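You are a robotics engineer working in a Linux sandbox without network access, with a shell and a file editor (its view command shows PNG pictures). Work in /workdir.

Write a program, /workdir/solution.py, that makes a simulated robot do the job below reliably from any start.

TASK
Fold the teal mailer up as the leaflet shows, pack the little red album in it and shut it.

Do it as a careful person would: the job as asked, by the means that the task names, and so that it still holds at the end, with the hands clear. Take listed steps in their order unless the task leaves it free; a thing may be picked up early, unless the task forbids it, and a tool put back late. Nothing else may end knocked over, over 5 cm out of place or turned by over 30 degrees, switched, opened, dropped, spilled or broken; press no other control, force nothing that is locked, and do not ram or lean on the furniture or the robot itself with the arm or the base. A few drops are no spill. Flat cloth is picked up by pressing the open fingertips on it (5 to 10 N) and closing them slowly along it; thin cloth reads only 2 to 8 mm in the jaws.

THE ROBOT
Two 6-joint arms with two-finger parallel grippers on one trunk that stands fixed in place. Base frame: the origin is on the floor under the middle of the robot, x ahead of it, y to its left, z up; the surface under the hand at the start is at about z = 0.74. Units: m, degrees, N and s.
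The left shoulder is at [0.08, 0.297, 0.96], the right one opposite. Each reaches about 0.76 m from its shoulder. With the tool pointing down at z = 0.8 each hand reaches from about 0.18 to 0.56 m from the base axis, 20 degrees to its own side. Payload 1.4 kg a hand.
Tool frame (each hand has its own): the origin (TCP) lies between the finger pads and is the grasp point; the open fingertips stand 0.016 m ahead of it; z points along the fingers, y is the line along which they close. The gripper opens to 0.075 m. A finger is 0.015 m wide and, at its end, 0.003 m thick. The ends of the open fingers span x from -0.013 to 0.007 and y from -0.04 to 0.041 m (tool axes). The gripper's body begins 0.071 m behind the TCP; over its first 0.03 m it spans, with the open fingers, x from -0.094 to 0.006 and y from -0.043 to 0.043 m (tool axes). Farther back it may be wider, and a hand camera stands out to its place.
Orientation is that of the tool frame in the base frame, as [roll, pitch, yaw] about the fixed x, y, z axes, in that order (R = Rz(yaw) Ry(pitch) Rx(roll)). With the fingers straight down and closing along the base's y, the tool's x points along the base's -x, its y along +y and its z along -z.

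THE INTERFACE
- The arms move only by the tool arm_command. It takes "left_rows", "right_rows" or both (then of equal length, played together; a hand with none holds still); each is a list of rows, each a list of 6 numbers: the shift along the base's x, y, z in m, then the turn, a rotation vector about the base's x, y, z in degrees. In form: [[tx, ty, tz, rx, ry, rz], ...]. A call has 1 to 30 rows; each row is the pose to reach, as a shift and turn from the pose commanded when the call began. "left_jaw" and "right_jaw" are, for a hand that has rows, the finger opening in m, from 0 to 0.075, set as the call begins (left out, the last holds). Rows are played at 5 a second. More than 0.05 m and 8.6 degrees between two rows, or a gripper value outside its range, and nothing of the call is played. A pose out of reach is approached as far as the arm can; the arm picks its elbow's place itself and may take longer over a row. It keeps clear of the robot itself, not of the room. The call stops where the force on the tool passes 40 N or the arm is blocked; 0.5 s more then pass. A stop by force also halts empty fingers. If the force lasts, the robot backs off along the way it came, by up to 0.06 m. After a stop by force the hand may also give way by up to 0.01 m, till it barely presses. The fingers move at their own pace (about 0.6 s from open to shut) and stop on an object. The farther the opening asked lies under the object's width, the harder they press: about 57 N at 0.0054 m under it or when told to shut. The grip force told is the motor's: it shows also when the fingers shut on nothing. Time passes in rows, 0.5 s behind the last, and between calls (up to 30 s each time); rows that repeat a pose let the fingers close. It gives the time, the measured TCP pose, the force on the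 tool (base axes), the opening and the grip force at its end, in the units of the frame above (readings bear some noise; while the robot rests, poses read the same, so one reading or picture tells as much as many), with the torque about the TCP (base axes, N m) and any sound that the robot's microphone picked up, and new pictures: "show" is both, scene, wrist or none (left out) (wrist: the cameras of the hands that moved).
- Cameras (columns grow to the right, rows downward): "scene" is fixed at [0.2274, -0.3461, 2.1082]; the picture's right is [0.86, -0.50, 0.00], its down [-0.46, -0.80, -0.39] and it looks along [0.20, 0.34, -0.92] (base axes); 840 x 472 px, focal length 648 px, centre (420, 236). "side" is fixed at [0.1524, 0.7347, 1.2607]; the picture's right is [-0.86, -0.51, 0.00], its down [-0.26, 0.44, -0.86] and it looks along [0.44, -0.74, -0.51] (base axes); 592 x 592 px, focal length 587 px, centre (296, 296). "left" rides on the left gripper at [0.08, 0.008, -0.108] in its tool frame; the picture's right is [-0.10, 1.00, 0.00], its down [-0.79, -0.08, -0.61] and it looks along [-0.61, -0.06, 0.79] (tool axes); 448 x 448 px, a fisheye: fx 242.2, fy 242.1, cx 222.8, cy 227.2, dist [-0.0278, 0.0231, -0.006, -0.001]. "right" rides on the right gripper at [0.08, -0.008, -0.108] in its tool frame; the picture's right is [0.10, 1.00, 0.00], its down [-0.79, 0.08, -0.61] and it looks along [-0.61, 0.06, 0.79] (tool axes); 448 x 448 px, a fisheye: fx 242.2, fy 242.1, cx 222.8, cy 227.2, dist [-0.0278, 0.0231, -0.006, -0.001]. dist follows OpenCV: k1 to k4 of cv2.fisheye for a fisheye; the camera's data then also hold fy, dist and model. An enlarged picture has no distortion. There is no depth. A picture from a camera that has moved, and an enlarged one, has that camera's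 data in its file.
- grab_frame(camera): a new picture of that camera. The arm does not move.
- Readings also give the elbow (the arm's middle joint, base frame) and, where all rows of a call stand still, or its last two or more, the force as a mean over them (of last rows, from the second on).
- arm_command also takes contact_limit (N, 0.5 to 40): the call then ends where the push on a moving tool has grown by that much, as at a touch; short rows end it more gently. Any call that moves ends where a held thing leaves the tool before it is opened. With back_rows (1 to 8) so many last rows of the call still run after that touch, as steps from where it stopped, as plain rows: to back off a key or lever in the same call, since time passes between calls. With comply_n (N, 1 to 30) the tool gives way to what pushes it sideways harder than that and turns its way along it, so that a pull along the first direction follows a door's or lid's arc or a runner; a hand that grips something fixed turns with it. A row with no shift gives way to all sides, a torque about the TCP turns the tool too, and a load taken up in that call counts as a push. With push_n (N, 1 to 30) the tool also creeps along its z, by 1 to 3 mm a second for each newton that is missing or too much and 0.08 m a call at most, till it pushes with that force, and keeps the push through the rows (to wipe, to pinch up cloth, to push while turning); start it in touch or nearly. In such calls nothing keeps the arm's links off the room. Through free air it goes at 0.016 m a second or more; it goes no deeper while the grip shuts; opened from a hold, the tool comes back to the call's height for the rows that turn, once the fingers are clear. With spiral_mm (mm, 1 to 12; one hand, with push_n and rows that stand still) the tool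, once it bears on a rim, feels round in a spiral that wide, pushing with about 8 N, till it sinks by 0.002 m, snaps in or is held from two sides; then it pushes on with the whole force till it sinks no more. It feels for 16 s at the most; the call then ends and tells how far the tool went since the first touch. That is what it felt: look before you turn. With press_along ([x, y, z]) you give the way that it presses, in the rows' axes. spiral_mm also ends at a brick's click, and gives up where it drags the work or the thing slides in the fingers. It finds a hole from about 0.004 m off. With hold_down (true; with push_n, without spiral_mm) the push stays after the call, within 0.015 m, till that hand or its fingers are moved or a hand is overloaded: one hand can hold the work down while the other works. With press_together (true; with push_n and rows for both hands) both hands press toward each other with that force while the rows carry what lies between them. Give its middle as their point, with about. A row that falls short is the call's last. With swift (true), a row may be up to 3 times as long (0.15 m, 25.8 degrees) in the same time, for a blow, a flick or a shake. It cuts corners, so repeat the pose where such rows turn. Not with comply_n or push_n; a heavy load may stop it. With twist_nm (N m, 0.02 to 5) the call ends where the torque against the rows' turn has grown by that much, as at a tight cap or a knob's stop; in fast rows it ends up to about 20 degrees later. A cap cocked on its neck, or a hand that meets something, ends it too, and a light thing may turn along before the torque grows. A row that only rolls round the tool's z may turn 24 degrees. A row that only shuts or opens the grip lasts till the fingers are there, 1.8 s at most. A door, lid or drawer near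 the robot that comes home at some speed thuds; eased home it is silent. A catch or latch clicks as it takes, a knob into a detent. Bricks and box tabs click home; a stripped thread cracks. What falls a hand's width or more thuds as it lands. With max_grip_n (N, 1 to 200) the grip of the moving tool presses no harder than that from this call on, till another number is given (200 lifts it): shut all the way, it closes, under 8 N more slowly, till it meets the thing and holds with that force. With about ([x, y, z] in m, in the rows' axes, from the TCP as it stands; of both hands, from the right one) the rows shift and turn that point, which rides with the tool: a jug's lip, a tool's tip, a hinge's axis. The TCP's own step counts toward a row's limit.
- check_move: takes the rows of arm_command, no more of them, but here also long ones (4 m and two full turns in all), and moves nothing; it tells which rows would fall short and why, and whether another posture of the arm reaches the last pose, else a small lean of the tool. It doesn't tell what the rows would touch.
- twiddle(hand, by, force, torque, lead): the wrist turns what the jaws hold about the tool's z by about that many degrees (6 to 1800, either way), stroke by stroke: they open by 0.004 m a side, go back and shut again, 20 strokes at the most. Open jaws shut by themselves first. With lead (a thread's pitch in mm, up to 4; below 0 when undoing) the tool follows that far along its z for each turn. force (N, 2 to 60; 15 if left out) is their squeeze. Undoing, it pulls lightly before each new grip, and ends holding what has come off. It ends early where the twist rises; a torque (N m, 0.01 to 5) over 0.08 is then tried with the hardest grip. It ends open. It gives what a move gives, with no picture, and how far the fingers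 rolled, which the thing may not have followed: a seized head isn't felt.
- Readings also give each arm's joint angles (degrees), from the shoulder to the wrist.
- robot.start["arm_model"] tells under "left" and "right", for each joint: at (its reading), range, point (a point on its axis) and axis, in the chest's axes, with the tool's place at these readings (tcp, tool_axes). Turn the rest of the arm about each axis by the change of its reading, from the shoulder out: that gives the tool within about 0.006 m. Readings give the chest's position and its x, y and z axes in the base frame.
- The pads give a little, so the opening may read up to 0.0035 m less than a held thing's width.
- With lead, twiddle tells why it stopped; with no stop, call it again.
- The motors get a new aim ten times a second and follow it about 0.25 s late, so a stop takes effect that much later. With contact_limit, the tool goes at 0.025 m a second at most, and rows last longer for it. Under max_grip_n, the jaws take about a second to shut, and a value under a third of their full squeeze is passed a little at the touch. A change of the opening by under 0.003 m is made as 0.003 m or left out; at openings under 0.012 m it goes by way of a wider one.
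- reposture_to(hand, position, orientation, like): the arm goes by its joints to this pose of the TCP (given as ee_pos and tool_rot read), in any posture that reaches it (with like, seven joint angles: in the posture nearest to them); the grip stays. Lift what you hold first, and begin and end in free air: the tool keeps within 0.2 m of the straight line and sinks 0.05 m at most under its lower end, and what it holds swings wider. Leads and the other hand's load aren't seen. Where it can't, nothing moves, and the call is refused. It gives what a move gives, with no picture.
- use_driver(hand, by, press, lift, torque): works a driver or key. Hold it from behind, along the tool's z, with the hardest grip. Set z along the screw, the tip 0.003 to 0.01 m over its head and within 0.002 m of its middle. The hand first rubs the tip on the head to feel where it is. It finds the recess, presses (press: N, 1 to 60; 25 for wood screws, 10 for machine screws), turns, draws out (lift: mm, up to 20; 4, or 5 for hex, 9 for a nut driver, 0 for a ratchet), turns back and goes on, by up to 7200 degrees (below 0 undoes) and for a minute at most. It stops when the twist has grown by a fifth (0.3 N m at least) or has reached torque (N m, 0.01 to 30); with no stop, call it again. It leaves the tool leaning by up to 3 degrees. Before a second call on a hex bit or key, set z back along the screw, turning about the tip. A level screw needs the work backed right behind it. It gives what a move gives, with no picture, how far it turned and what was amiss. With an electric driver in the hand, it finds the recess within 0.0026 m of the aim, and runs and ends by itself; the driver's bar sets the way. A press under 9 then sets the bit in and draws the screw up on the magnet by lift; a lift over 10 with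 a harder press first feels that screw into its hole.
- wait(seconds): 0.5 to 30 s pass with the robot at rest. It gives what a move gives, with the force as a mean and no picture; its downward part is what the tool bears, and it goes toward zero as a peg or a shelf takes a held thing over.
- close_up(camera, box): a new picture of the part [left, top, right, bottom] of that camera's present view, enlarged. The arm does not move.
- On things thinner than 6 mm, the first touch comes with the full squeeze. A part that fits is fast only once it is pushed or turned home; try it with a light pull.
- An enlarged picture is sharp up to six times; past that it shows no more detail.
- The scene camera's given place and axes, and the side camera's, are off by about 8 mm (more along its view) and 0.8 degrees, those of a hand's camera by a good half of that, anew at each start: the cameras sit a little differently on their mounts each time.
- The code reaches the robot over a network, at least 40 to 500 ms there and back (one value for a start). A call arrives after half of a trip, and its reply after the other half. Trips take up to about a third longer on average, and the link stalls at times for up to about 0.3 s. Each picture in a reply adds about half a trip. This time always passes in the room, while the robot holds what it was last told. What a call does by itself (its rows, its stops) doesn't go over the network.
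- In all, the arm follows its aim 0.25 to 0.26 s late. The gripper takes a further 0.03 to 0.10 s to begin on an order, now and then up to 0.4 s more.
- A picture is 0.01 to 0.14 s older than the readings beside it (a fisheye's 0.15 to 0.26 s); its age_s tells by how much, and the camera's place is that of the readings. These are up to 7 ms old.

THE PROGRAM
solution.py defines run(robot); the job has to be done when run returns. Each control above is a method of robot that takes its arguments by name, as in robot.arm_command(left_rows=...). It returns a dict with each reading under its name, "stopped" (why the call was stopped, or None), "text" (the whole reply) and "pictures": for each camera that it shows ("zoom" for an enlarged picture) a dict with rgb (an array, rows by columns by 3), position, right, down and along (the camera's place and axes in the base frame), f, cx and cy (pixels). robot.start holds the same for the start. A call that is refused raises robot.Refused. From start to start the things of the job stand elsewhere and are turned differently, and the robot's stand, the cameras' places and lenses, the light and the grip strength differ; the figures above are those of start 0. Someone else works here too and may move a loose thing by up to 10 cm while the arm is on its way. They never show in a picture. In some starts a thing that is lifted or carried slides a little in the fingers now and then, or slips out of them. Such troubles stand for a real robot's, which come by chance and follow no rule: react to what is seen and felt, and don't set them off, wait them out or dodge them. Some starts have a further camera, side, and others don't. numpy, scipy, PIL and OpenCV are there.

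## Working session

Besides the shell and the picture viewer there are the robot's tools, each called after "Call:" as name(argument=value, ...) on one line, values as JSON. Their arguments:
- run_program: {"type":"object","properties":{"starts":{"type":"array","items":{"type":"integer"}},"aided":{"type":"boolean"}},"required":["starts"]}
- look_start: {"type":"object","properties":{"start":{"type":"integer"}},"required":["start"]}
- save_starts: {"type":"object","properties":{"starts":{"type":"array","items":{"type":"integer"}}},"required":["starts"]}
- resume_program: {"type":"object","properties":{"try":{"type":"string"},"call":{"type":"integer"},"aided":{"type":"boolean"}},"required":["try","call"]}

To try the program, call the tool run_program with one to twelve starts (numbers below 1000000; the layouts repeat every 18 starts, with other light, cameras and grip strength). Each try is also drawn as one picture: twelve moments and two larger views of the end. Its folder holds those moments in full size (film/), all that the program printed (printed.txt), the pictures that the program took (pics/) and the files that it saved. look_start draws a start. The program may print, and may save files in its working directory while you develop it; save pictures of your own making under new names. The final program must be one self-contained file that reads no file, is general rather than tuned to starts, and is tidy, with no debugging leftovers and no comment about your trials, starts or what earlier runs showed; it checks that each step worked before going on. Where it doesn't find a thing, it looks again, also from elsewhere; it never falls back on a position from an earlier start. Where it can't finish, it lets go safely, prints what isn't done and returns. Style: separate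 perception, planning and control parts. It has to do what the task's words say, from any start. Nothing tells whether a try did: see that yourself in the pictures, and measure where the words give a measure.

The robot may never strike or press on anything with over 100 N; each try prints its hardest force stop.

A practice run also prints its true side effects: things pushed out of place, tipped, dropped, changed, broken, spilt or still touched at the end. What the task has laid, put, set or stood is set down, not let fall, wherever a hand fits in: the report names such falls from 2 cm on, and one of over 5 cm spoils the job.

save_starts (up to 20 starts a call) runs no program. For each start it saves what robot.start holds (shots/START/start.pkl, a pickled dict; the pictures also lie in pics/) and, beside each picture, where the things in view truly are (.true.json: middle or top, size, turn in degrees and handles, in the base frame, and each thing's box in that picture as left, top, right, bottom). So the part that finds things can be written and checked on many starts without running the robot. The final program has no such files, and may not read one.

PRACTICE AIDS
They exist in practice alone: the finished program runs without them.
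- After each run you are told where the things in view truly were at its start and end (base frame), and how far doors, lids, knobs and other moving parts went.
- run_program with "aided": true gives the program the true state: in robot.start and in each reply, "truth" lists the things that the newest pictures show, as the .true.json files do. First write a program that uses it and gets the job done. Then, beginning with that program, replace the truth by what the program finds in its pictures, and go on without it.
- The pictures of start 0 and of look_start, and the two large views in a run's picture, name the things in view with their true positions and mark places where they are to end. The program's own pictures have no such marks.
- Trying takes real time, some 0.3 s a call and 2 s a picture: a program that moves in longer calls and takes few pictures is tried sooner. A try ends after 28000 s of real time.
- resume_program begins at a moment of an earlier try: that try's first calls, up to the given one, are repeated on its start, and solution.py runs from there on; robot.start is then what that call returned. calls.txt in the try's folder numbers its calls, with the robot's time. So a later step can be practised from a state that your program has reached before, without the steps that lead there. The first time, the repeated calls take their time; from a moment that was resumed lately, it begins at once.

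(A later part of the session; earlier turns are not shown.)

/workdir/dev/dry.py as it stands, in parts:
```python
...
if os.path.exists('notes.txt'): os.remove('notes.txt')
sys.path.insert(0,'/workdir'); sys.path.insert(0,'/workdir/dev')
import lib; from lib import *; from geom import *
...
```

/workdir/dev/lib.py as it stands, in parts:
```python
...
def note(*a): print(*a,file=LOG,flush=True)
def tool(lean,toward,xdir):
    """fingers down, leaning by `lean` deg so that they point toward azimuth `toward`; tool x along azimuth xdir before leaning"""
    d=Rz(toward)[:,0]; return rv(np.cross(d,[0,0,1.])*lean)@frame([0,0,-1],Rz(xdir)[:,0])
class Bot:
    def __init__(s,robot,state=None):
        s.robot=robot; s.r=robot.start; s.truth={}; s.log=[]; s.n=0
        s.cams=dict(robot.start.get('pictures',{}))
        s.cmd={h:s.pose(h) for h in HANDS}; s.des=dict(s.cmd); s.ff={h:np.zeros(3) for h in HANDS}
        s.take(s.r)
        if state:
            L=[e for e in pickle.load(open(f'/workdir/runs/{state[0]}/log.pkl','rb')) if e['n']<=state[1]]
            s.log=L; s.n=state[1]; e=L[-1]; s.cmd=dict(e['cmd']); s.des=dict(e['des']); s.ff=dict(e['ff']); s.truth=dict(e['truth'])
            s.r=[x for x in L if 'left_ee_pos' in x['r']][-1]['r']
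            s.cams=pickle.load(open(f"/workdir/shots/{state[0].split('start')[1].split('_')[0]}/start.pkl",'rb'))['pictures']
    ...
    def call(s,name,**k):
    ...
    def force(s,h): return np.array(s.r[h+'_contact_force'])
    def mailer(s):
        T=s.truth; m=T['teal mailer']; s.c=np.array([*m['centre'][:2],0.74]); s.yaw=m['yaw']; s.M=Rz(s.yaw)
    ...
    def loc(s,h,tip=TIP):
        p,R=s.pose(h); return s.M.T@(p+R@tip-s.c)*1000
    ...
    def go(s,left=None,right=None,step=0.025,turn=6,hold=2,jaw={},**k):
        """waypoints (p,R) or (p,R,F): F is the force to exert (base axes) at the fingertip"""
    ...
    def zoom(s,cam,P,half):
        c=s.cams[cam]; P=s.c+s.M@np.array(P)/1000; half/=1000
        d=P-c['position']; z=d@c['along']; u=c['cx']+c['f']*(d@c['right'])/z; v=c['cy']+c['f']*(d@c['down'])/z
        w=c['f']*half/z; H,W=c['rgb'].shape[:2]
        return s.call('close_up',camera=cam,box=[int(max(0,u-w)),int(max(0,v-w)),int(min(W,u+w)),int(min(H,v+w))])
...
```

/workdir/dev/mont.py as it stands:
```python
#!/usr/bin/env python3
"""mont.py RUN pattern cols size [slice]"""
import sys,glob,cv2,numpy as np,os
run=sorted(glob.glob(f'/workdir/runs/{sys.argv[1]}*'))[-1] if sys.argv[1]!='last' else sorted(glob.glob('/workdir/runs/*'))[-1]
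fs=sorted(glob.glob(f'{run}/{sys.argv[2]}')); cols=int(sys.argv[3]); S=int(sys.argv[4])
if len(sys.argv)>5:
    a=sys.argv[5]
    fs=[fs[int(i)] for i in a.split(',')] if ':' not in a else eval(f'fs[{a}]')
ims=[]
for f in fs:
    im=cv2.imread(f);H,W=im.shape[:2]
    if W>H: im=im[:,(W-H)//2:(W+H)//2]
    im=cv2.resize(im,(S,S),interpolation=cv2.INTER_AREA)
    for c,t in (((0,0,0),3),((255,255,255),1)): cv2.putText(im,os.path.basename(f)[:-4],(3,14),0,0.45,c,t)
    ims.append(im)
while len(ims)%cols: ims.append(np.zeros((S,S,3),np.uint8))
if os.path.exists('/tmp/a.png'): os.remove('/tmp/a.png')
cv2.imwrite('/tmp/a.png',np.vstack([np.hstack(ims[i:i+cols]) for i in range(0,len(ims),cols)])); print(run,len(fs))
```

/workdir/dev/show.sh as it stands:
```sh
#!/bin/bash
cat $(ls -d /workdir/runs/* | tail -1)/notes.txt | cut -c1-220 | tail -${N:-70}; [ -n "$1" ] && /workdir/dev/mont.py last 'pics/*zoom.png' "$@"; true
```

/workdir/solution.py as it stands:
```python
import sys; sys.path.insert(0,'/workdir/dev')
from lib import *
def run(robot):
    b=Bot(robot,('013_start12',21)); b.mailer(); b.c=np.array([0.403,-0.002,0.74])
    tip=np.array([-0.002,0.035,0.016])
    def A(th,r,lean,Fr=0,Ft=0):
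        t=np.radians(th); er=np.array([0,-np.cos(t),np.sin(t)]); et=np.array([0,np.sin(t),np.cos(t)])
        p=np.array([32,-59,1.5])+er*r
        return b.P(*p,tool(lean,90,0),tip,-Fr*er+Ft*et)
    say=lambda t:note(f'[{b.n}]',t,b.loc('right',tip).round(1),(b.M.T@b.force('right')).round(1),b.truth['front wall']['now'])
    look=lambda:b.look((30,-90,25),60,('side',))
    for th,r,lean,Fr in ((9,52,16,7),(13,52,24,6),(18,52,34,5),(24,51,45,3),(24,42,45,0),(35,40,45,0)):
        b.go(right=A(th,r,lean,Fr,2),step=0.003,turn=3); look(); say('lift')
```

Call:
resume_program(try="013_start12", call=21, aided=true)

```text
start 12: the program ran to its end; ended at 38 s after 12 calls; force stops 0; side effects: swap box is still touched; picture: runs/014_start12/film.png
truly, at the start (base frame, m): teal mailer middle [0.403, -0.002, 0.741], turned -78.0 degrees; little red album middle [0.63, -0.173, 0.751], turned -137.0 degrees; teal mailer inside top [0.407, -0.001, 0.743], turned -78.0 degrees; teal mailer left front ear middle [0.298, 0.094, 0.741], turned to -0.0 degrees (shut 90.0, open 0.0); teal mailer left wall top middle [0.373, 0.145, 0.741], turned to 0.0 degrees (shut 90.0, open 0.0); teal mailer left outer wall middle [0.379, 0.115, 0.741], turned to -0.0 degrees (shut 90.0, open 0.0); teal mailer left inner wall middle [0.367, 0.173, 0.741], turned to 0.0 degrees (shut 90.0, open 0.0); teal mailer right front ear middle [0.344, -0.133, 0.741], turned to -0.0 degrees (shut 90.0, open 0.0); teal mailer front wall middle [0.32, -0.019, 0.741], turned to 0.0 degrees (shut 90.0, open 0.0); teal mailer left back ear middle [0.463, 0.128, 0.741], turned to 0.0 degrees (shut 90.0, open 0.0); teal mailer right outer wall middle [0.428, -0.12, 0.741],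 turned to -0.0 degrees (shut 90.0, open 0.0); teal mailer right wall top middle [0.434, -0.149, 0.741], turned to 0.0 degrees (shut 90.0, open 0.0); teal mailer right inner wall middle [0.439, -0.178, 0.741], turned to 0.0 degrees (shut 90.0, open 0.0); teal mailer back wall middle [0.487, 0.015, 0.741], turned to -0.0 degrees (shut 90.0, open 0.0); teal mailer right back ear middle [0.509, -0.099, 0.741], turned to 0.0 degrees (shut 90.0, open 0.0); teal mailer left lid wing middle [0.55, 0.131, 0.741], turned to 0.0 degrees (shut 90.0, open 0.0)
truly, at the end (base frame, m): teal mailer middle [0.404, -0.003, 0.741], turned -78.0 degrees; little red album middle [0.63, -0.173, 0.751], turned -137.0 degrees; teal mailer inside top [0.408, -0.002, 0.743], turned -78.0 degrees; teal mailer back wall middle [0.488, 0.015, 0.742], turned to 0.3 degrees (shut 90.0, open 0.0); teal mailer front wall middle [0.321, -0.02, 0.742], turned to 0.7 degrees (shut 90.0, open 0.0); teal mailer left back ear middle [0.462, 0.128, 0.742], turned to 0.0 degrees (shut 90.0, open 0.0); teal mailer right front ear middle [0.346, -0.133, 0.742], turned to -0.0 degrees (shut 90.0, open 0.0); teal mailer left outer wall middle [0.379, 0.115, 0.742], turned to 0.1 degrees (shut 90.0, open 0.0); teal mailer lid middle [0.57, 0.033, 0.742], turned to -0.1 degrees (shut 90.0, open 0.0); teal mailer right outer wall middle [0.429, -0.12, 0.742], turned to 0.0 degrees (shut 90.0, open 0.0); teal mailer left wall top middle [0.373, 0.144, 0.742], turned to -0.0 degrees (shut 90.0, open 0.0); teal mailer left lid wing middle [0.55, 0.132, 0.742], turned to 0.0 degrees (shut 90.0, open 0.0); teal mailer right wall top middle [0.435, -0.149, 0.742], turned to -0.0 degrees (shut 90.0, open 0.0); teal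 mailer right back ear middle [0.511, -0.098, 0.742], turned to 0.0 degrees (shut 90.0, open 0.0); teal mailer left inner wall middle [0.367, 0.173, 0.742], turned to -0.0 degrees (shut 90.0, open 0.0); teal mailer left front ear middle [0.298, 0.093, 0.742], turned to 0.0 degrees (shut 90.0, open 0.0)
truly, parts that move: teal mailer left front ear turns from 90 (shut) to 0 (open) degrees: -0 at the start, -0 to -0 on the way, 0 at the end; teal mailer left wall top turns from 90 (shut) to 0 (open) degrees: 0 at the start, 0 to 0 on the way, -0 at the end; teal mailer left outer wall turns from 90 (shut) to 0 (open) degrees: -0 at the start, -0 to 0.1 on the way, 0.1 at the end; teal mailer left inner wall turns from 90 (shut) to 0 (open) degrees: 0 at the start, 0 to 0 on the way, -0 at the end; teal mailer right front ear turns from 90 (shut) to 0 (open) degrees: -0 at the start, -0 to -0 on the way, -0 at the end; teal mailer front wall turns from 90 (shut) to 0 (open) degrees: 0 at the start, 0 to 4.2 on the way, 0.7 at the end; teal mailer left back ear turns from 90 (shut) to 0 (open) degrees: 0 at the start, 0 to 0 on the way, 0 at the end; teal mailer right outer wall turns from 90 (shut) to 0 (open) degrees: -0 at the start, -0 to -0 on the way, 0 at the end
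```

```bash
cd /workdir; dev/show.sh 3 330
```

```text
      ang {'fw': 4} [0. 1. 2.] 0 0
[23] lift [  34.5 -107.4    9.7] [-1.8 -3.1 -3.1] 3.8
      ang {'fw': 4, 'bw': 1} [1. 1. 2.] 0 1
[25] lift [  34.2 -107.9   12.4] [-2.  -2.1 -3. ] 4.2
      ang {'fw': 1} [1. 1. 1.] 0 0
[27] lift [ 20.4 -84.1  33.1] [-1.4  1.6 -1.2] 0.7
      ang {'fw': 1} [1. 1. 1.] 0 0
[29] lift [ 29.5 -94.6  28.2] [0.5 0.3 1.1] 0.7
      ang {'fw': 1} [1. 1. 1.] 0 0
[31] lift [ 27.8 -87.9  26.1] [ 0.5 -2.1  1.1] 0.7
      ang {'fw': 1} [1. 1. 1.] 0 0
[33] lift [ 27.4 -80.8  34.3] [-0.1  0.8 -1.7] 0.7
/workdir/runs/014_start12 7
```

View /tmp/a.png

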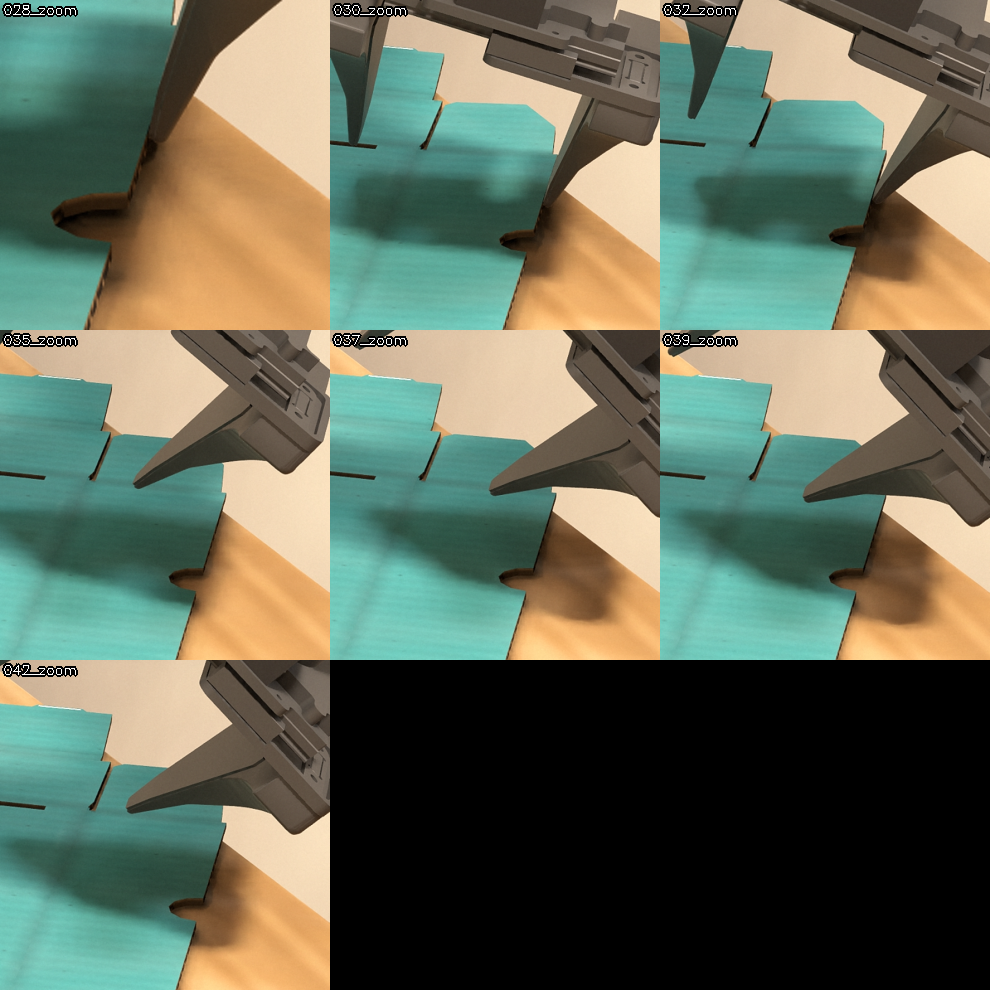

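```bash
cd /workdir; cat > dev/rect2.py <<'EOF'
import pickle,json,glob,cv2,numpy as np,sys
sys.path.insert(0,'/workdir/dev')
from kin import *
def rect(c,x0,x1,y0,y1,res,z=0.74):
    xs=np.arange(x1,x0,-res); ys=np.arange(y1,y0,-res)
    X,Y=np.meshgrid(xs,ys,indexing='ij'); d=np.stack([X,Y,np.full_like(X,z)],-1)-c['position']
    w=d@c['along']; u=c['cx']+c['f']*(d@c['right'])/w; v=c['cy']+c['f']*(d@c['down'])/w
    return cv2.remap(np.ascontiguousarray(c['rgb'][...,::-1]),u.astype('f4'),v.astype('f4'),cv2.INTER_LINEAR)
ims=[]
for s in range(18):
    st=pickle.load(open(f'shots/{s}/start.pkl','rb')); c={k:np.array(v) if isinstance(v,(list,tuple)) else v for k,v in st['pictures']['scene'].items()}
    im=rect(c,-0.05,0.95,-0.6,0.7,0.004)
    px=lambda x,y:(int((0.7-y)/0.004),int((0.95-x)/0.004))
    for y in (0.3,-0.3): cv2.circle(im,px(0.06,y),3,(0,0,255),-1)
    cv2.putText(im,str(s),(3,16),0,0.6,(0,0,255),2); ims.append(im)
ims+= [np.zeros_like(im)]*2
cv2.imwrite('/tmp/a.png',np.vstack([np.hstack(ims[i:i+5]) for i in range(0,20,5)]))
EOF
python3 dev/rect2.py
```

```text
(no output)
```

View /tmp/a.png

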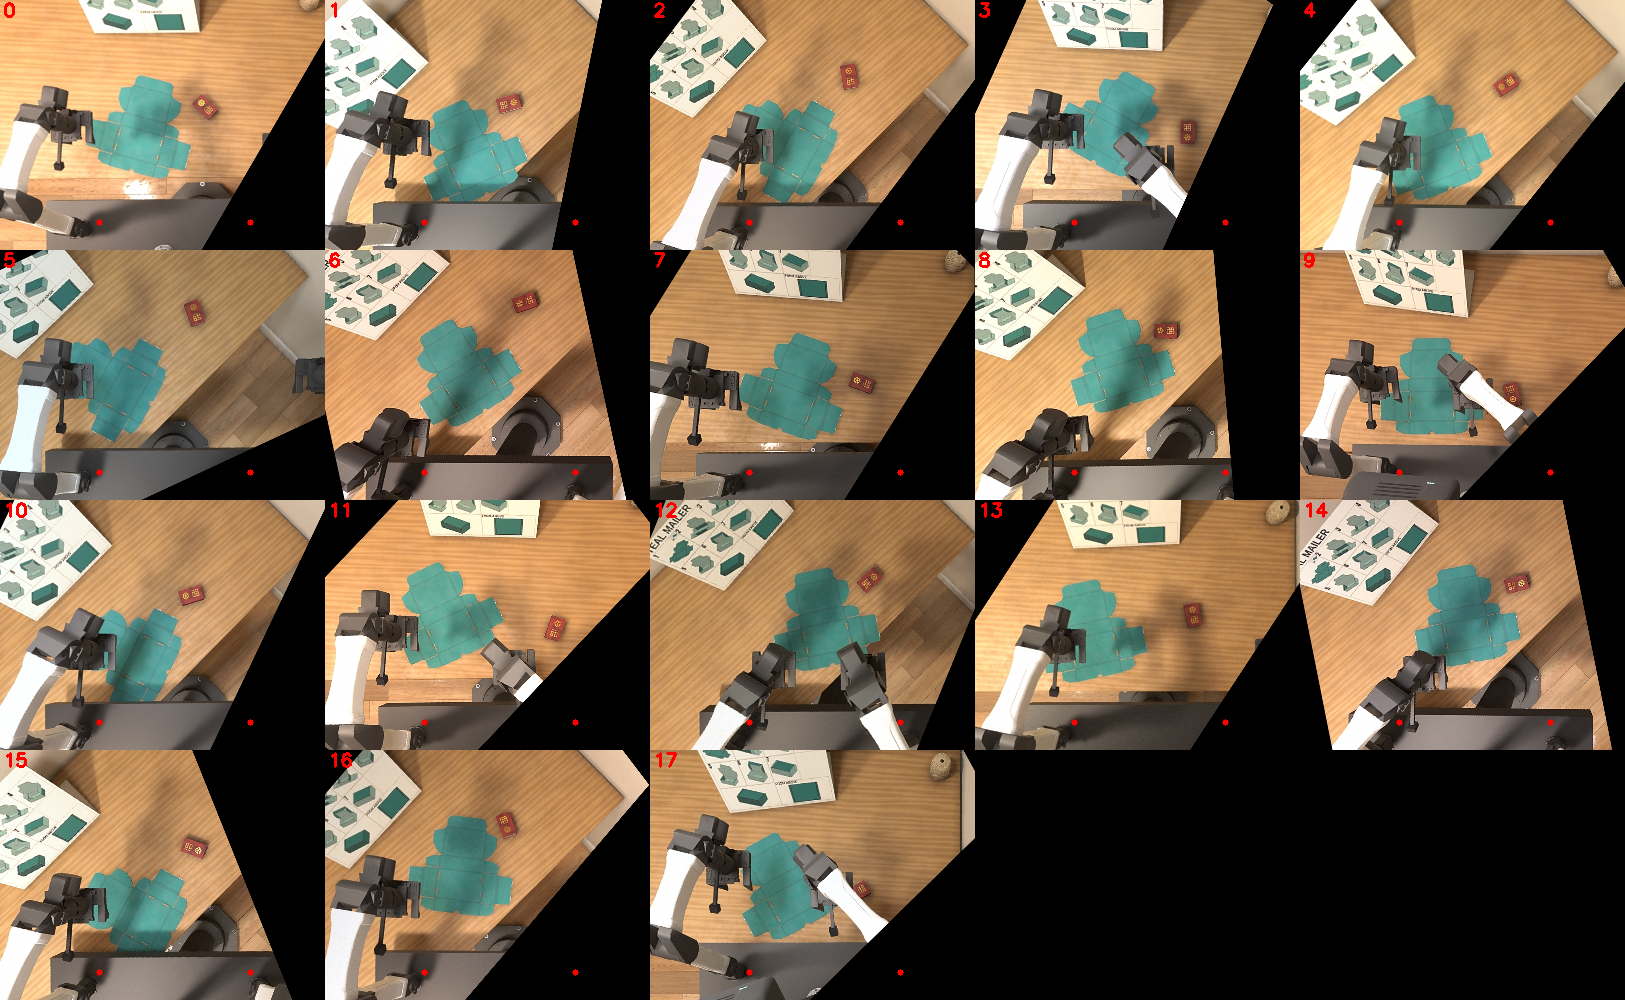

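```bash
cd /workdir; grep -l "tool(25\|lean" runs/*/solution.py; for r in 009 010 011; do echo == $r; cat runs/${r}_start12/solution.py; cat runs/${r}_start12/notes.txt | cut -c1-170 | head -24; done
```

```text
runs/007_start12/solution.py
runs/008_start12/solution.py
runs/014_start12/solution.py
== 009
import sys; sys.path.insert(0,'/workdir/dev')
from lib import *
def run(robot):
    b=Bot(robot); b.mailer()
    RL=tool(35,-20,180+20); RR=tool(18,90,0)
    tip=np.array([-0.002,0.02,0.016])
    P=lambda y,z:b.P(30,y,z,RR,tip)
    say=lambda t:note(f'[{b.n}]',t,b.loc('right',tip).round(1),(b.M.T@b.force('right')).round(1))
    def arc(a,r): return P(-59-r*np.cos(np.radians(a)),3+r*np.sin(np.radians(a)))
    look=lambda:b.look((20,-70,20),70,('side',))
    b.go(left=b.P(-20,35,60,RL),right=P(-118,50),jaw=dict(left=0,right=0.04))
    b.go(left=b.P(-20,35,-25,RL),right=P(-118,1),step=0.01); b.say('hold','left'); say('down')
    z0=b.loc('right',tip)[2]
    b.go(right=P(-100,z0),step=0.004); say('slide')
    b.go(right=P(-90,z0+1),step=0.004); say('slide')
    look()
    b.go(right=[arc(a,33) for a in (10,20,30)],step=0.004); say('lift'); look()
    b.go(right=[arc(a,38) for a in (40,50,60)],step=0.004); say('lift'); look()
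    b.go(right=[P(-115,25)],step=0.01); say('off'); look()
    for A in (90,120,150):
        b.go(right=P(-100,8),step=0.01)
        b.go(right=[arc(a,38) for a in range(30,A+1,10)],step=0.01); say(f'fold{A}'); look()
        b.go(right=[arc(a,38) for a in range(A,29,-10)],step=0.01); look()
    b.call('wait',seconds=20); look()
[2] hold l tip=[-21.5  30.1   6.6] err=[-1.8 -4.5 31.3] F=[-5.8 -0.9 14.6] w=0.0 
[2] down [  34.5 -121.9    3.7] [ 1.9 -2.7  6.8]
[3] slide [  36.3 -119.7    3.4] [ 0.2 -5.5  6.1]
[4] slide [  36.8 -117.2    3.2] [ 0.3 -6.   5.2]
      ang {} [0. 0. 1.] 0 0
[6] lift [ 28.1 -91.7  19.2] [-0.5 -0.3 -1. ]
      ang {'fw': 1} [1. 1. 1.] 0 0
[8] lift [ 28.  -80.8  33.4] [ 2.1 -1.7  0.9]
      ang {'fw': 1} [1. 2. 1.] 0 0
[10] off [  31.9 -120.4   22. ] [-1.4  1.2 -1. ]
      ang {'fw': 1} [1. 2. 1.] 0 0
[13] fold90 [ 29.8 -57.6  41.2] [ 2.  -1.8  0.4]
      ang {} [1. 2. 1.] 0 0
      ang {} [1. 2. 1.] 0 0
[18] fold120 [ 31.4 -41.4  35.7] [ 2.3 -2.6  0.5]
      ang {} [1. 2. 1.] 0 0
      ang {} [1. 2. 1.] 0 0
[23] fold150 [ 32.  -30.   21.5] [ 1.3 -2.5  1.3]
      ang {} [2. 2. 1.] 0 0
      ang {} [2. 2. 1.] 0 0
      ang {} [2. 2. 1.] 0 0
== 010
import sys; sys.path.insert(0,'/workdir/dev')
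from lib import *
def run(robot):
    b=Bot(robot); b.mailer()
    RL=tool(35,-20,180+20); RR=tool(12,90,0)
    tip=np.array([-0.002,0.03,0.016])
    P=lambda y,z,F=(0,0,0):b.P(30,y,z,RR,tip,F)
    say=lambda t:note(f'[{b.n}]',t,b.loc('right',tip).round(1),(b.M.T@b.force('right')).round(1))
    def arc(a,r,f=0): c,s=np.cos(np.radians(a)),np.sin(np.radians(a)); return P(-59-r*c,3+r*s,(0,f*c,-f*s*0))
    look=lambda:b.look((20,-70,20),70,('side',))
    b.go(left=b.P(-20,45,60,RL),right=P(-118,50),jaw=dict(left=0,right=0.06))
    b.go(left=b.P(-20,45,4,RL),right=P(-118,0),step=0.01); say('down')
    b.go(left=b.P(-20,45,4,RL,F=(0,0,-18))); b.say('hold','left')
    z0=b.loc('right',tip)[2]
    b.go(right=P(-118,z0+1.5),step=0.004); say('up')
    for y in (-115,-112,-109,-106):
        b.go(right=P(y,z0+1),step=0.004); say('slide')
    y=b.loc('right',tip)[1]
    b.go(right=P(y+2,z0+1,(0,6,0)),step=0.004); say('load')
    look()
    b.go(right=[arc(a,-59-y-2,f) for a,f in ((10,6),(20,5),(30,3))],step=0.005); say('lift'); look()
[2] down [  34.2 -122.7    2. ] [ 0.3 -0.5  7. ]
[3] hold l tip=[-23.2  39.7   4.7] err=[-2.9 -5.1  0.9] F=[-0.7 -1.8 19.1] w=0.0 
[4] up [  31.  -118.     5.4] [-0.   1.2 -1. ]
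[5] slide [  29.6 -115.5    2.5] [ 1.3 -1.9  0.5]
[6] slide [  30.3 -114.9    2.4] [ 1.1 -1.8  1. ]
[7] slide [  30.6 -114.6    2.4] [ 0.7 -2.9  2.6]
[8] slide [  30.6 -111.5    2.9] [ 1.1 -2.3  0.9]
[9] load [  30.8 -108.2    4.5] [-1.8 -3.5  0. ]
      ang {} [0. 0. 1.] 0 0
[11] lift [ 22.7 -84.2  34.5] [-0.6 -0.4 -0.4]
      ang {} [0. 2. 1.] 0 0
== 011
import sys; sys.path.insert(0,'/workdir/dev')
from lib import *
def run(robot):
    b=Bot(robot); b.mailer()
    RL=tool(35,-20,180+20); RR=tool(20,90,0)
    tip=np.array([-0.002,0.02,0.016])
    P=lambda y,z,F=(0,0,0):b.P(30,y,z,RR,tip,F)
    say=lambda t:note(f'[{b.n}]',t,b.loc('right',tip).round(1),(b.M.T@b.force('right')).round(1))
    def arc(a,r,f=0): c,s=np.cos(np.radians(a)),np.sin(np.radians(a)); return P(-59-r*c,3+r*s,(0,f*c,-f*s*0))
    look=lambda:b.look((20,-70,20),70,('side',))
    b.go(left=b.P(-20,45,60,RL),right=P(-114,50),jaw=dict(left=0,right=0.04))
    b.go(left=b.P(-20,45,4,RL),right=P(-114,0),step=0.01); say('down')
    b.go(left=b.P(-20,45,4,RL,F=(0,-3,-20))); b.say('hold','left')
    z0=b.loc('right',tip)[2]
    for f in (4,7,10):
        b.go(right=P(-111,z0,(0,f,-5)),step=0.004); say('load')
    y=b.loc('right',tip)[1]
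    look()
    b.go(right=[arc(a,-59-y,f) for a,f in ((0,8),(10,7),(20,5),(30,3))],step=0.005); say('lift'); look()
[2] down [  35.1 -119.     4. ] [ 0.5 -1.4  7.4]
[3] hold l tip=[-23.6  37.1   4.3] err=[-3.2 -7.7  0.6] F=[ 0.1  1.5 20.8] w=0.0 
[4] load [ 23.6 -98.2  11.2] [ 1.2 -2.6 -0.4]
[5] load [ 17.1 -85.1  14.4] [ 0.6 -2.1  1.4]
[6] load [ 12.7 -68.8  20.7] [ 0.7 -1.4  0.2]
      ang {} [0. 0. 1.] 0 0
[8] lift [ 23.1 -43.1  21.6] [-0.5  0.7 -0.6]
      ang {} [0. 0. 1.] 0 0
```

```bash
cd /workdir; for r in 007 008; do echo == $r; cat runs/${r}_start12/solution.py; cat runs/${r}_start12/notes.txt | cut -c1-170 | head -24; done
```

```text
== 007
import sys; sys.path.insert(0,'/workdir/dev')
from lib import *
def run(robot):
    b=Bot(robot); b.mailer()
    RL=tool(35,-20,180+20)
    for h in HANDS:
        p,R=b.pose(h); b.repost(h,p+[0,0,0.01],R)
    b.go(left=b.P(-20,0,60,RL),right=b.P(215,0,60,tool(20,180,90)),jaw=dict(left=0,right=0.04))
    b.go(left=b.P(-20,0,-25,RL),step=0.01); b.say('hold','left')
    tip=np.array([-0.002,0.02,0.016])
    for lean in (55,40,25):
        RR=tool(lean,180,90)
        P=lambda x,z:b.P(x,0,z,RR,tip)
        say=lambda t:note(f'[{b.n}]',lean,t,b.loc('right',tip).round(1),(b.M.T@b.force('right')).round(1))
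        note(ik('right',*P(215,0)))
        b.go(right=P(215,30)); say('above')
        b.go(right=P(215,-5),step=0.01); say('down')
        z0=b.loc('right',tip)[2]
        b.go(right=P(205,z0-2),step=0.004); say('slide')
        b.go(right=P(195,z0-2),step=0.004); say('slide')
        b.go(right=P(185,z0-2),step=0.004); say('slide')
        b.look((190,0,10),50,('side',))
        b.go(right=[P(184,z0+8)],step=0.004); say('lift')
        b.look((190,0,10),50,('side',))
        b.go(right=[P(182,z0+18)],step=0.004); say('lift')
        b.look((190,0,10),50,('side',))
        b.go(right=[P(175,z0+30)],step=0.004); say('lift')
        b.look((190,0,10),50,('side',))
        b.go(right=P(225,z0+30)); b.look((190,0,10),50,('side',))
   !! reach right [ 0.4055 -0.1906  0.8666] [  5.0324  26.9091 100.9228  61.5918  14.4038 118.8744]
   !! reach right [ 0.4105 -0.1935  0.8608] [  4.4872  27.2871 101.7696  60.0595  15.1963 124.1643]
   !! reach right [ 0.4156 -0.1965  0.8551] [  4.0225  27.664  102.6002  58.4455  15.9603 129.5626]
   !! reach right [ 0.4206 -0.1994  0.8493] [  3.6377  28.0468 103.4048  56.7527  16.6871 135.0709]
   !! reach right [ 0.4256 -0.2024  0.8435] [  3.3321  28.443  104.1729  54.9856  17.3673 140.6894]
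   !! reach right [ 0.4307 -0.2053  0.8377] [  3.1036  28.8608 104.8929  53.1506  17.9914 146.4168]
   !! reach right [ 0.4357 -0.2083  0.8319] [  2.9497  29.3086 105.5526  51.256   18.5498 152.2498]
   !! reach right [ 0.4407 -0.2112  0.8261] [  2.8668  29.7956 106.1389  49.3129  19.0329 158.1834]
   !! reach right [ 0.4457 -0.2141  0.8203] [  2.8502  30.3308 106.638   47.3347  19.4315 164.2102]
   !! reach right [ 0.4508 -0.2171  0.8146] [  2.8945  30.9235 107.0356  45.3375  19.7374 170.3209]
   ! 3 ['right hand out of reach, approached as far as the arm can: row 21 (row 21: joint 6 at its end (1 is at the shoulder); short by 0.008 m and 7.0 degrees)']
[4] hold l tip=[-56.7 -22.4  10.3] err=[-34.6 -24.3  37. ] F=[0.8 0.5 0.8] w=0.0 
[ -8.4578  55.6044  94.3289  56.5933  50.1288 146.9606]
   !! reach right [ 0.4506 -0.2165  0.8114] [  0.559   33.1406 106.0784  46.2664  25.2834 167.3278]
   !! reach right [ 0.4505 -0.2159  0.8082] [ -1.6245  35.8102 104.7508  47.7058  30.6774 164.1043]
   !! reach right [ 0.4504 -0.2153  0.8051] [ -3.6334  38.9265 103.0144  49.7421  35.8907 160.5712]
   !! reach right [ 0.4503 -0.2147  0.8019] [ -5.45    42.4892 100.8209  52.4871  40.8939 156.628 ]
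   !! reach right [ 0.4501 -0.2141  0.7987] [ -7.0613  46.5087  98.108   56.085   45.6538 152.1463]
   !! reach right [ 0.45   -0.2135  0.7956] [ -8.4578  51.0123  94.7947  60.7196  50.1288 146.9606]
[5] 55 above [184.3 -24.4  79. ] [-2.2 -1.7  0.7]
   !! reach right [ 0.45   -0.2135  0.7868] [ -8.4578  52.3155  94.74    59.4712  50.1288 146.9606]
   !! reach right [ 0.45   -0.2135  0.7781] [ -8.4578  53.649   94.6184  58.2592  50.1288 146.9606]
   !! reach right [ 0.45   -0.2135  0.7693] [ -8.4578  55.0118  94.4301  57.0848  50.1288 146.9606]
   !! reach right [ 0.45   -0.2135  0.7606] [ -8.4578  56.4025  94.1749  55.9494  50.1288 146.9606]
== 008
import sys; sys.path.insert(0,'/workdir/dev')
from lib import *
def run(robot):
    b=Bot(robot); b.mailer()
    RL=tool(35,-20,180+20)
    for h in HANDS:
        p,R=b.pose(h); b.repost(h,p+[0,0,0.01],R)
    b.go(left=b.P(-20,45,60,RL),right=b.P(215,0,60,tool(20,180,-90)),jaw=dict(left=0,right=0.04))
    b.go(left=b.P(-20,45,-25,RL),step=0.01); b.say('hold','left')
    tip=np.array([-0.002,-0.02,0.016])
    for lean in (55,40,25):
        RR=tool(lean,180,-90)
        P=lambda x,z:b.P(x,3,z,RR,tip)
        say=lambda t:note(f'[{b.n}]',lean,t,b.loc('right',tip).round(1),(b.M.T@b.force('right')).round(1))
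        note(ik('right',*P(215,0)))
        b.go(right=P(215,30)); say('above')
        b.go(right=P(215,-5),step=0.01); say('down')
        z0=b.loc('right',tip)[2]
        b.go(right=P(205,z0-2),step=0.004); say('slide')
        b.go(right=P(195,z0-2),step=0.004); say('slide')
        b.go(right=P(185,z0-2),step=0.004); say('slide')
        b.wrist("right")
        b.go(right=[P(184,z0+8)],step=0.004); say('lift')
        b.wrist("right")
        b.go(right=[P(182,z0+18)],step=0.004); say('lift')
        b.wrist("right")
        b.go(right=[P(175,z0+30)],step=0.004); say('lift')
        b.wrist("right")
        b.go(right=P(225,z0+30)); b.wrist("right")
[4] hold l tip=[-19.6  39.4   6.3] err=[ 0.1 -5.1 31. ] F=[-3.8  0.3 14.1] w=0.0 
[ -4.6832  70.1459  62.081   70.0663  51.6903 -27.5872]
[5] 55 above [219.3   2.6  24.6] [-0.5 -3.2  0.2]
[6] 55 down [215.8  -0.1  -2.7] [-1.4 -4.3  2. ]
[7] 55 slide [211.8   1.   -1.5] [ 2.3  3.3 -0.1]
[8] 55 slide [204.8   2.8  -1.5] [2.8 2.9 0.1]
[9] 55 slide [199.2   4.9  -1.4] [6.9 2.2 1.6]
      ang {} [0. 0. 1.] 0 0
[11] 55 lift [198.9   1.8  -0.4] [ 7.2  2.5 -0.3]
      ang {} [0. 0. 1.] 0 0
[13] 55 lift [180.4  -0.5   8.9] [-0.   3.2 -2.1]
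      ang {} [0. 0. 1.] 0 0
[15] 55 lift [176.6   1.8  20.6] [ 1.3  3.3 -1.2]
      ang {} [0. 0. 1.] 0 0
      ang {} [ 1. -0.  1.] 0 0
[ -0.3183  59.8298  74.2479  56.0716  38.9019 -15.9109]
[19] 40 above [212.2  -1.1  30.7] [ 1.4  3.  -1.2]
[20] 40 down [214.6  -1.1  -2.3] [1.1 0.4 3.7]
[21] 40 slide [211.8   0.1  -0.7] [3.9 2.4 1. ]
[22] 40 slide [202.2   3.2  -0.6] [3.7 2.5 1.5]
[23] 40 slide [199.8   4.9  -0.6] [6.6 2.  1.3]
      ang {} [ 1. -0.  1.] 0 0
[25] 40 lift [199.7   4.2   0.1] [ 4.5  3.4 -0.4]
      ang {} [ 1. -0.  1.] 0 0
```

```bash
cd /workdir; cat > solution.py <<'EOF'
import sys; sys.path.insert(0,'/workdir/dev')
from lib import *
def run(robot):
    b=Bot(robot); b.mailer()
    RL=tool(35,-20,180+20)
    tip=np.array([-0.002,-0.025,0.016])
    P=lambda x,z,F=(0,0,0),lean=15:b.P(x,10,z,tool(lean,180,-90),tip,F)
    def A(th,r,lean,Fr=0,Ft=0):
        t=np.radians(th); er=np.array([np.cos(t),0,np.sin(t)]); et=np.array([-np.sin(t),0,np.cos(t)])
        p=np.array([93.2,10,1.5])+er*r
        return P(p[0],p[2],-Fr*er+Ft*et,lean)
    say=lambda t:note(f'[{b.n}]',t,b.loc('right',tip).round(1),(b.M.T@b.force('right')).round(1))
    look=lambda:b.look((160,0,30),90,('scene','side'))
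    b.go(left=b.P(10,20,60,RL),right=P(212,50),jaw=dict(left=0,right=0.05))
    b.go(left=b.P(10,20,4,RL),right=P(212,-3),step=0.01); say('down')
    b.go(left=b.P(10,20,4,RL,F=(1,0,-20))); b.say('hold','left')
    for x,f in ((206,2),(202,4),(202,6)):
        b.go(right=P(x,-3,(-f,0,-1)),step=0.004); say('load')
    x,_,z=b.loc('right',tip); r=x-93.2
    for th in (8,16,26,36):
        b.go(right=A(th,r-th*0.05,15+th/2,4,1),step=0.006); say('lift'); look()
EOF
dev/dry.py 12
```

```text
dry ok 18 calls
```

Call:
run_program(starts=[12], aided=true)

```text
start 12: the program ran to its end; ended at 22 s after 18 calls; force stops 0; side effects: swap box is still touched; swap box right inner is still touched; picture: runs/015_start12/film.png
truly, at the start (base frame, m): teal mailer middle [0.403, -0.002, 0.741], turned -78.0 degrees; little red album middle [0.63, -0.173, 0.751], turned -137.0 degrees; teal mailer inside top [0.407, -0.001, 0.743], turned -78.0 degrees; teal mailer left front ear middle [0.298, 0.094, 0.741], turned to -0.0 degrees (shut 90.0, open 0.0); teal mailer left wall top middle [0.373, 0.145, 0.741], turned to 0.0 degrees (shut 90.0, open 0.0); teal mailer left outer wall middle [0.379, 0.115, 0.741], turned to -0.0 degrees (shut 90.0, open 0.0); teal mailer left inner wall middle [0.367, 0.173, 0.741], turned to 0.0 degrees (shut 90.0, open 0.0); teal mailer right front ear middle [0.344, -0.133, 0.741], turned to -0.0 degrees (shut 90.0, open 0.0); teal mailer front wall middle [0.32, -0.019, 0.741], turned to 0.0 degrees (shut 90.0, open 0.0); teal mailer left back ear middle [0.463, 0.128, 0.741], turned to 0.0 degrees (shut 90.0, open 0.0); teal mailer right outer wall middle [0.428, -0.12, 0.741], turned to -0.0 degrees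 (shut 90.0, open 0.0); teal mailer right wall top middle [0.434, -0.149, 0.741], turned to 0.0 degrees (shut 90.0, open 0.0); teal mailer right inner wall middle [0.439, -0.178, 0.741], turned to 0.0 degrees (shut 90.0, open 0.0); teal mailer back wall middle [0.487, 0.015, 0.741], turned to -0.0 degrees (shut 90.0, open 0.0); teal mailer right back ear middle [0.509, -0.099, 0.741], turned to 0.0 degrees (shut 90.0, open 0.0); teal mailer left lid wing middle [0.55, 0.131, 0.741], turned to 0.0 degrees (shut 90.0, open 0.0)
truly, at the end (base frame, m): teal mailer middle [0.403, -0.002, 0.741], turned -78.0 degrees; little red album middle [0.63, -0.173, 0.751], turned -137.0 degrees; teal mailer inside top [0.407, -0.001, 0.743], turned -78.0 degrees; teal mailer right inner wall middle [0.437, -0.167, 0.779], turned to 13.6 degrees (shut 90.0, open 0.0); teal mailer back wall middle [0.487, 0.015, 0.741], turned to 0.0 degrees (shut 90.0, open 0.0); teal mailer right wall top middle [0.433, -0.146, 0.759], turned to 14.7 degrees (shut 90.0, open 0.0); teal mailer right outer wall middle [0.427, -0.119, 0.749], turned to 16.7 degrees (shut 90.0, open 0.0); teal mailer front wall middle [0.32, -0.019, 0.741], turned to 0.0 degrees (shut 90.0, open 0.0); teal mailer left outer wall middle [0.379, 0.115, 0.741], turned to 0.0 degrees (shut 90.0, open 0.0); teal mailer right back ear middle [0.509, -0.099, 0.741], turned to 0.0 degrees (shut 90.0, open 0.0); teal mailer left back ear middle [0.463, 0.128, 0.741], turned to 0.0 degrees (shut 90.0, open 0.0); teal mailer right front ear middle [0.344, -0.133, 0.742], turned to 0.0 degrees (shut 90.0, open 0.0); teal mailer left wall top middle [0.373, 0.145, 0.742], turned to -0.0 degrees (shut 90.0, open 0.0); teal mailer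 left front ear middle [0.298, 0.094, 0.742], turned to 0.0 degrees (shut 90.0, open 0.0); teal mailer lid middle [0.569, 0.032, 0.741], turned to -0.0 degrees (shut 90.0, open 0.0); teal mailer left inner wall middle [0.367, 0.173, 0.742], turned to -0.0 degrees (shut 90.0, open 0.0)
truly, parts that move: teal mailer left front ear turns from 90 (shut) to 0 (open) degrees: -0 at the start, -0 to -0 on the way, 0 at the end; teal mailer left wall top turns from 90 (shut) to 0 (open) degrees: 0 at the start, 0 to 0 on the way, -0 at the end; teal mailer left outer wall turns from 90 (shut) to 0 (open) degrees: -0 at the start, -0 to -0 on the way, 0 at the end; teal mailer left inner wall turns from 90 (shut) to 0 (open) degrees: 0 at the start, 0 to 0 on the way, -0 at the end; teal mailer right front ear turns from 90 (shut) to 0 (open) degrees: -0 at the start, -0 to -0 on the way, 0 at the end; teal mailer front wall turns from 90 (shut) to 0 (open) degrees: 0 at the start, 0 to 0 on the way, 0 at the end; teal mailer left back ear turns from 90 (shut) to 0 (open) degrees: 0 at the start, 0 to 0 on the way, 0 at the end; teal mailer right outer wall turns from 90 (shut) to 0 (open) degrees: -0 at the start, -0 to 16.7 on the way, 16.7 at the end
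```

```bash
cd /workdir; dev/show.sh 4 300
```

```text
[2] down [211.5   7.   -0.9] [0.5 0.2 4. ]
[3] hold l tip=[ 7.6 14.2  5. ] err=[-2.2 -5.6  1.2] F=[-1.3 -2.  20.9] w=0.0 
[4] load [200.2   9.1   0.4] [1.3 1.8 0.1]
[5] load [198.5   9.4   0.5] [3.7 2.7 1.2]
[6] load [198.    8.9  -0.1] [ 5.3 -0.2  2.4]
[7] lift [198.    8.5  13.9] [ 3.2  0.3 -0.5]
      ang {'row': 4, 'rwt': 3, 'riw': 2} [0. 0. 1.] 0 0
[10] lift [194.9   8.2  27.9] [ 3.9 -0.5 -0.7]
      ang {'row': 7, 'rwt': 7, 'riw': 6} [0. 0. 1.] 0 0
[13] lift [189.7   7.5  41. ] [ 4.   0.6 -0.8]
      ang {'row': 11, 'rwt': 11, 'riw': 10} [0. 0. 1.] 0 0
[16] lift [181.5   7.   55. ] [ 2.6  0.1 -1. ]
      ang {'row': 17, 'rwt': 15, 'riw': 14} [0. 0. 1.] 0 0
/workdir/runs/015_start12 8
```

View /tmp/a.png

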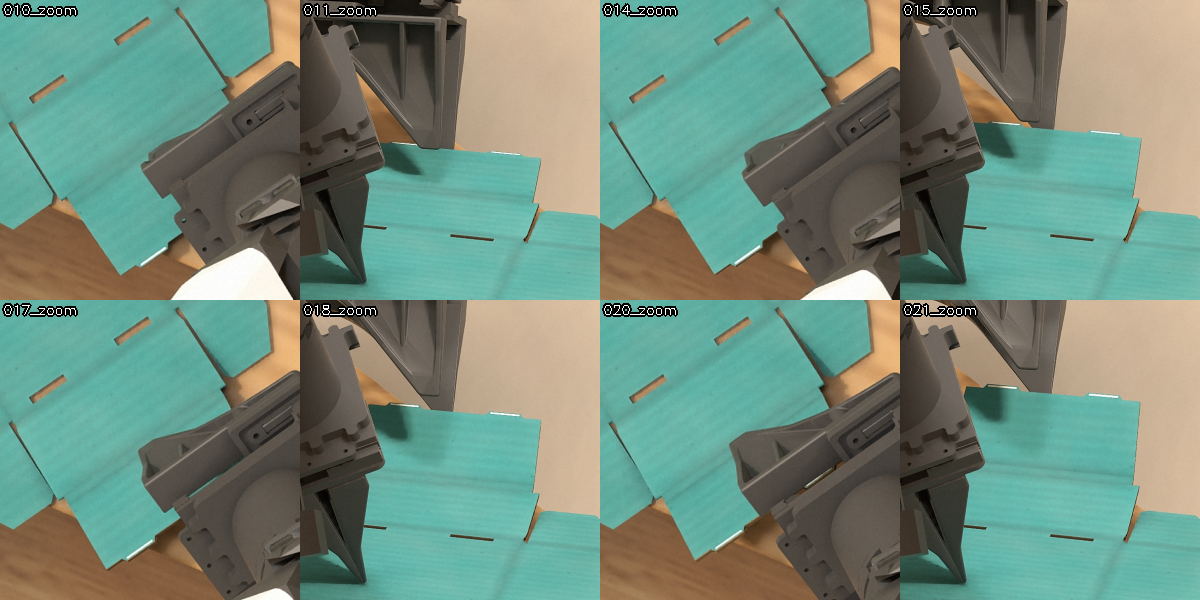

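```bash
cd /workdir; cat > solution.py <<'EOF'
import sys; sys.path.insert(0,'/workdir/dev')
from lib import *
def run(robot):
    b=Bot(robot,('015_start12',18)); b.mailer(); b.c=np.array([0.403,-0.002,0.74])
    tip=np.array([-0.002,-0.025,0.016])
    P=lambda x,z,F=(0,0,0),lean=15:b.P(x,10,z,tool(lean,180,-90),tip,F)
    def A(th,r,lean,Fr=0,Ft=0):
        t=np.radians(th); er=np.array([np.cos(t),0,np.sin(t)]); et=np.array([-np.sin(t),0,np.cos(t)])
        p=np.array([93.2,10,1.5])+er*r
        return P(p[0],p[2],-Fr*er+Ft*et,lean)
    say=lambda t:note(f'[{b.n}]',t,b.loc('right',tip).round(1),(b.M.T@b.force('right')).round(1))
    look=lambda:b.look((140,0,50),90,('side',))
    b.go(right=A(45,102,35,3,1),step=0.006); say('lift'); look()
    b.go(right=A(55,100,35,3,1),step=0.006); say('lift'); look()
    b.go(right=[A(45,102,35,2,0),A(30,108,35),A(25,125,35)],step=0.006); say('off'); look()
    b.call('wait',seconds=3); look()
    b.call('wait',seconds=10); look()
    b.call('wait',seconds=30); look()
EOF
dev/dry.py 12
```

```text
dry ok 30 calls
```

Call:
resume_program(try="015_start12", call=18, aided=true)

```text
start 12: the program ran to its end; ended at 76 s after 12 calls; force stops 0; side effects: swap box is still touched; picture: runs/016_start12/film.png
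truly, at the start (base frame, m): teal mailer middle [0.403, -0.002, 0.741], turned -78.0 degrees; little red album middle [0.63, -0.173, 0.751], turned -137.0 degrees; teal mailer inside top [0.407, -0.001, 0.743], turned -78.0 degrees; teal mailer left front ear middle [0.298, 0.094, 0.741], turned to -0.0 degrees (shut 90.0, open 0.0); teal mailer left wall top middle [0.373, 0.145, 0.741], turned to 0.0 degrees (shut 90.0, open 0.0); teal mailer left outer wall middle [0.379, 0.115, 0.741], turned to -0.0 degrees (shut 90.0, open 0.0); teal mailer left inner wall middle [0.367, 0.173, 0.741], turned to 0.0 degrees (shut 90.0, open 0.0); teal mailer right front ear middle [0.344, -0.133, 0.741], turned to -0.0 degrees (shut 90.0, open 0.0); teal mailer front wall middle [0.32, -0.019, 0.741], turned to 0.0 degrees (shut 90.0, open 0.0); teal mailer left back ear middle [0.463, 0.128, 0.741], turned to 0.0 degrees (shut 90.0, open 0.0); teal mailer right outer wall middle [0.428, -0.12, 0.741], turned to -0.0 degrees (shut 90.0, open 0.0); teal mailer right wall top middle [0.434, -0.149, 0.741], turned to 0.0 degrees (shut 90.0, open 0.0); teal mailer right inner wall middle [0.439, -0.178, 0.741], turned to 0.0 degrees (shut 90.0, open 0.0); teal mailer back wall middle [0.487, 0.015, 0.741], turned to -0.0 degrees (shut 90.0, open 0.0); teal mailer right back ear middle [0.509, -0.099, 0.741], turned to 0.0 degrees (shut 90.0, open 0.0); teal mailer left lid wing middle [0.55, 0.131, 0.741], turned to 0.0 degrees (shut 90.0, open 0.0)
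truly, at the end (base frame, m): teal mailer middle [0.403, -0.002, 0.741], turned -78.0 degrees; little red album middle [0.63, -0.173, 0.751], turned -137.0 degrees; teal mailer inside top [0.407, -0.001, 0.743], turned -78.0 degrees; teal mailer back wall middle [0.487, 0.015, 0.741], turned to 0.0 degrees (shut 90.0, open 0.0); teal mailer right inner wall middle [0.44, -0.178, 0.744], turned to -1.0 degrees (shut 90.0, open 0.0); teal mailer right wall top middle [0.434, -0.149, 0.744], turned to -1.3 degrees (shut 90.0, open 0.0); teal mailer front wall middle [0.32, -0.019, 0.742], turned to 0.1 degrees (shut 90.0, open 0.0); teal mailer right outer wall middle [0.428, -0.12, 0.743], turned to 2.2 degrees (shut 90.0, open 0.0); teal mailer left outer wall middle [0.379, 0.115, 0.742], turned to 0.1 degrees (shut 90.0, open 0.0); teal mailer left back ear middle [0.463, 0.128, 0.742], turned to 0.0 degrees (shut 90.0, open 0.0); teal mailer right back ear middle [0.509, -0.099, 0.742], turned to 0.0 degrees (shut 90.0, open 0.0); teal mailer left wall top middle [0.373, 0.145, 0.742], turned to -0.0 degrees (shut 90.0, open 0.0); teal mailer right front ear middle [0.344, -0.133, 0.742], turned to 0.0 degrees (shut 90.0, open 0.0); teal mailer left front ear middle [0.298, 0.094, 0.742], turned to 0.0 degrees (shut 90.0, open 0.0); teal mailer lid middle [0.569, 0.032, 0.742], turned to -0.0 degrees (shut 90.0, open 0.0); teal mailer left inner wall middle [0.367, 0.173, 0.742], turned to -0.0 degrees (shut 90.0, open 0.0)
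truly, parts that move: teal mailer left front ear turns from 90 (shut) to 0 (open) degrees: -0 at the start, -0 to -0 on the way, 0 at the end; teal mailer left wall top turns from 90 (shut) to 0 (open) degrees: 0 at the start, 0 to 0 on the way, -0 at the end; teal mailer left outer wall turns from 90 (shut) to 0 (open) degrees: -0 at the start, -0 to 0.1 on the way, 0.1 at the end; teal mailer left inner wall turns from 90 (shut) to 0 (open) degrees: 0 at the start, 0 to 0 on the way, -0 at the end; teal mailer right front ear turns from 90 (shut) to 0 (open) degrees: -0 at the start, -0 to -0 on the way, 0 at the end; teal mailer front wall turns from 90 (shut) to 0 (open) degrees: 0 at the start, 0 to 0.1 on the way, 0.1 at the end; teal mailer left back ear turns from 90 (shut) to 0 (open) degrees: 0 at the start, 0 to 0 on the way, 0 at the end; teal mailer right outer wall turns from 90 (shut) to 0 (open) degrees: -0 at the start, -0 to 16.6 on the way, 2.2 at the end
```

```bash
cd /workdir; dev/show.sh 4 300
```

```text
[19] lift [156.1   5.   68.9] [ 0.   0.2 -1.6]
      ang {'row': 2, 'rwt': -1, 'riw': -1} [0. 0. 1.] 0 0
[21] lift [143.5   3.7  74.4] [ 1.1  1.4 -1.6]
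      ang {'row': 2, 'rwt': -1, 'riw': -1} [0. 0. 1.] 0 0
[23] off [205.4   9.6  54.3] [-1.7 -2.9 -0.2]
      ang {'row': 2, 'rwt': -1, 'riw': -1} [0. 0. 1.] 0 0
      ang {'row': 2, 'rwt': -1, 'riw': -1} [0. 0. 1.] 0 0
      ang {'row': 2, 'rwt': -1, 'riw': -1} [0. 0. 1.] 0 0
      ang {'row': 2, 'rwt': -1, 'riw': -1} [0. 0. 1.] 0 0
/workdir/runs/016_start12 7
```

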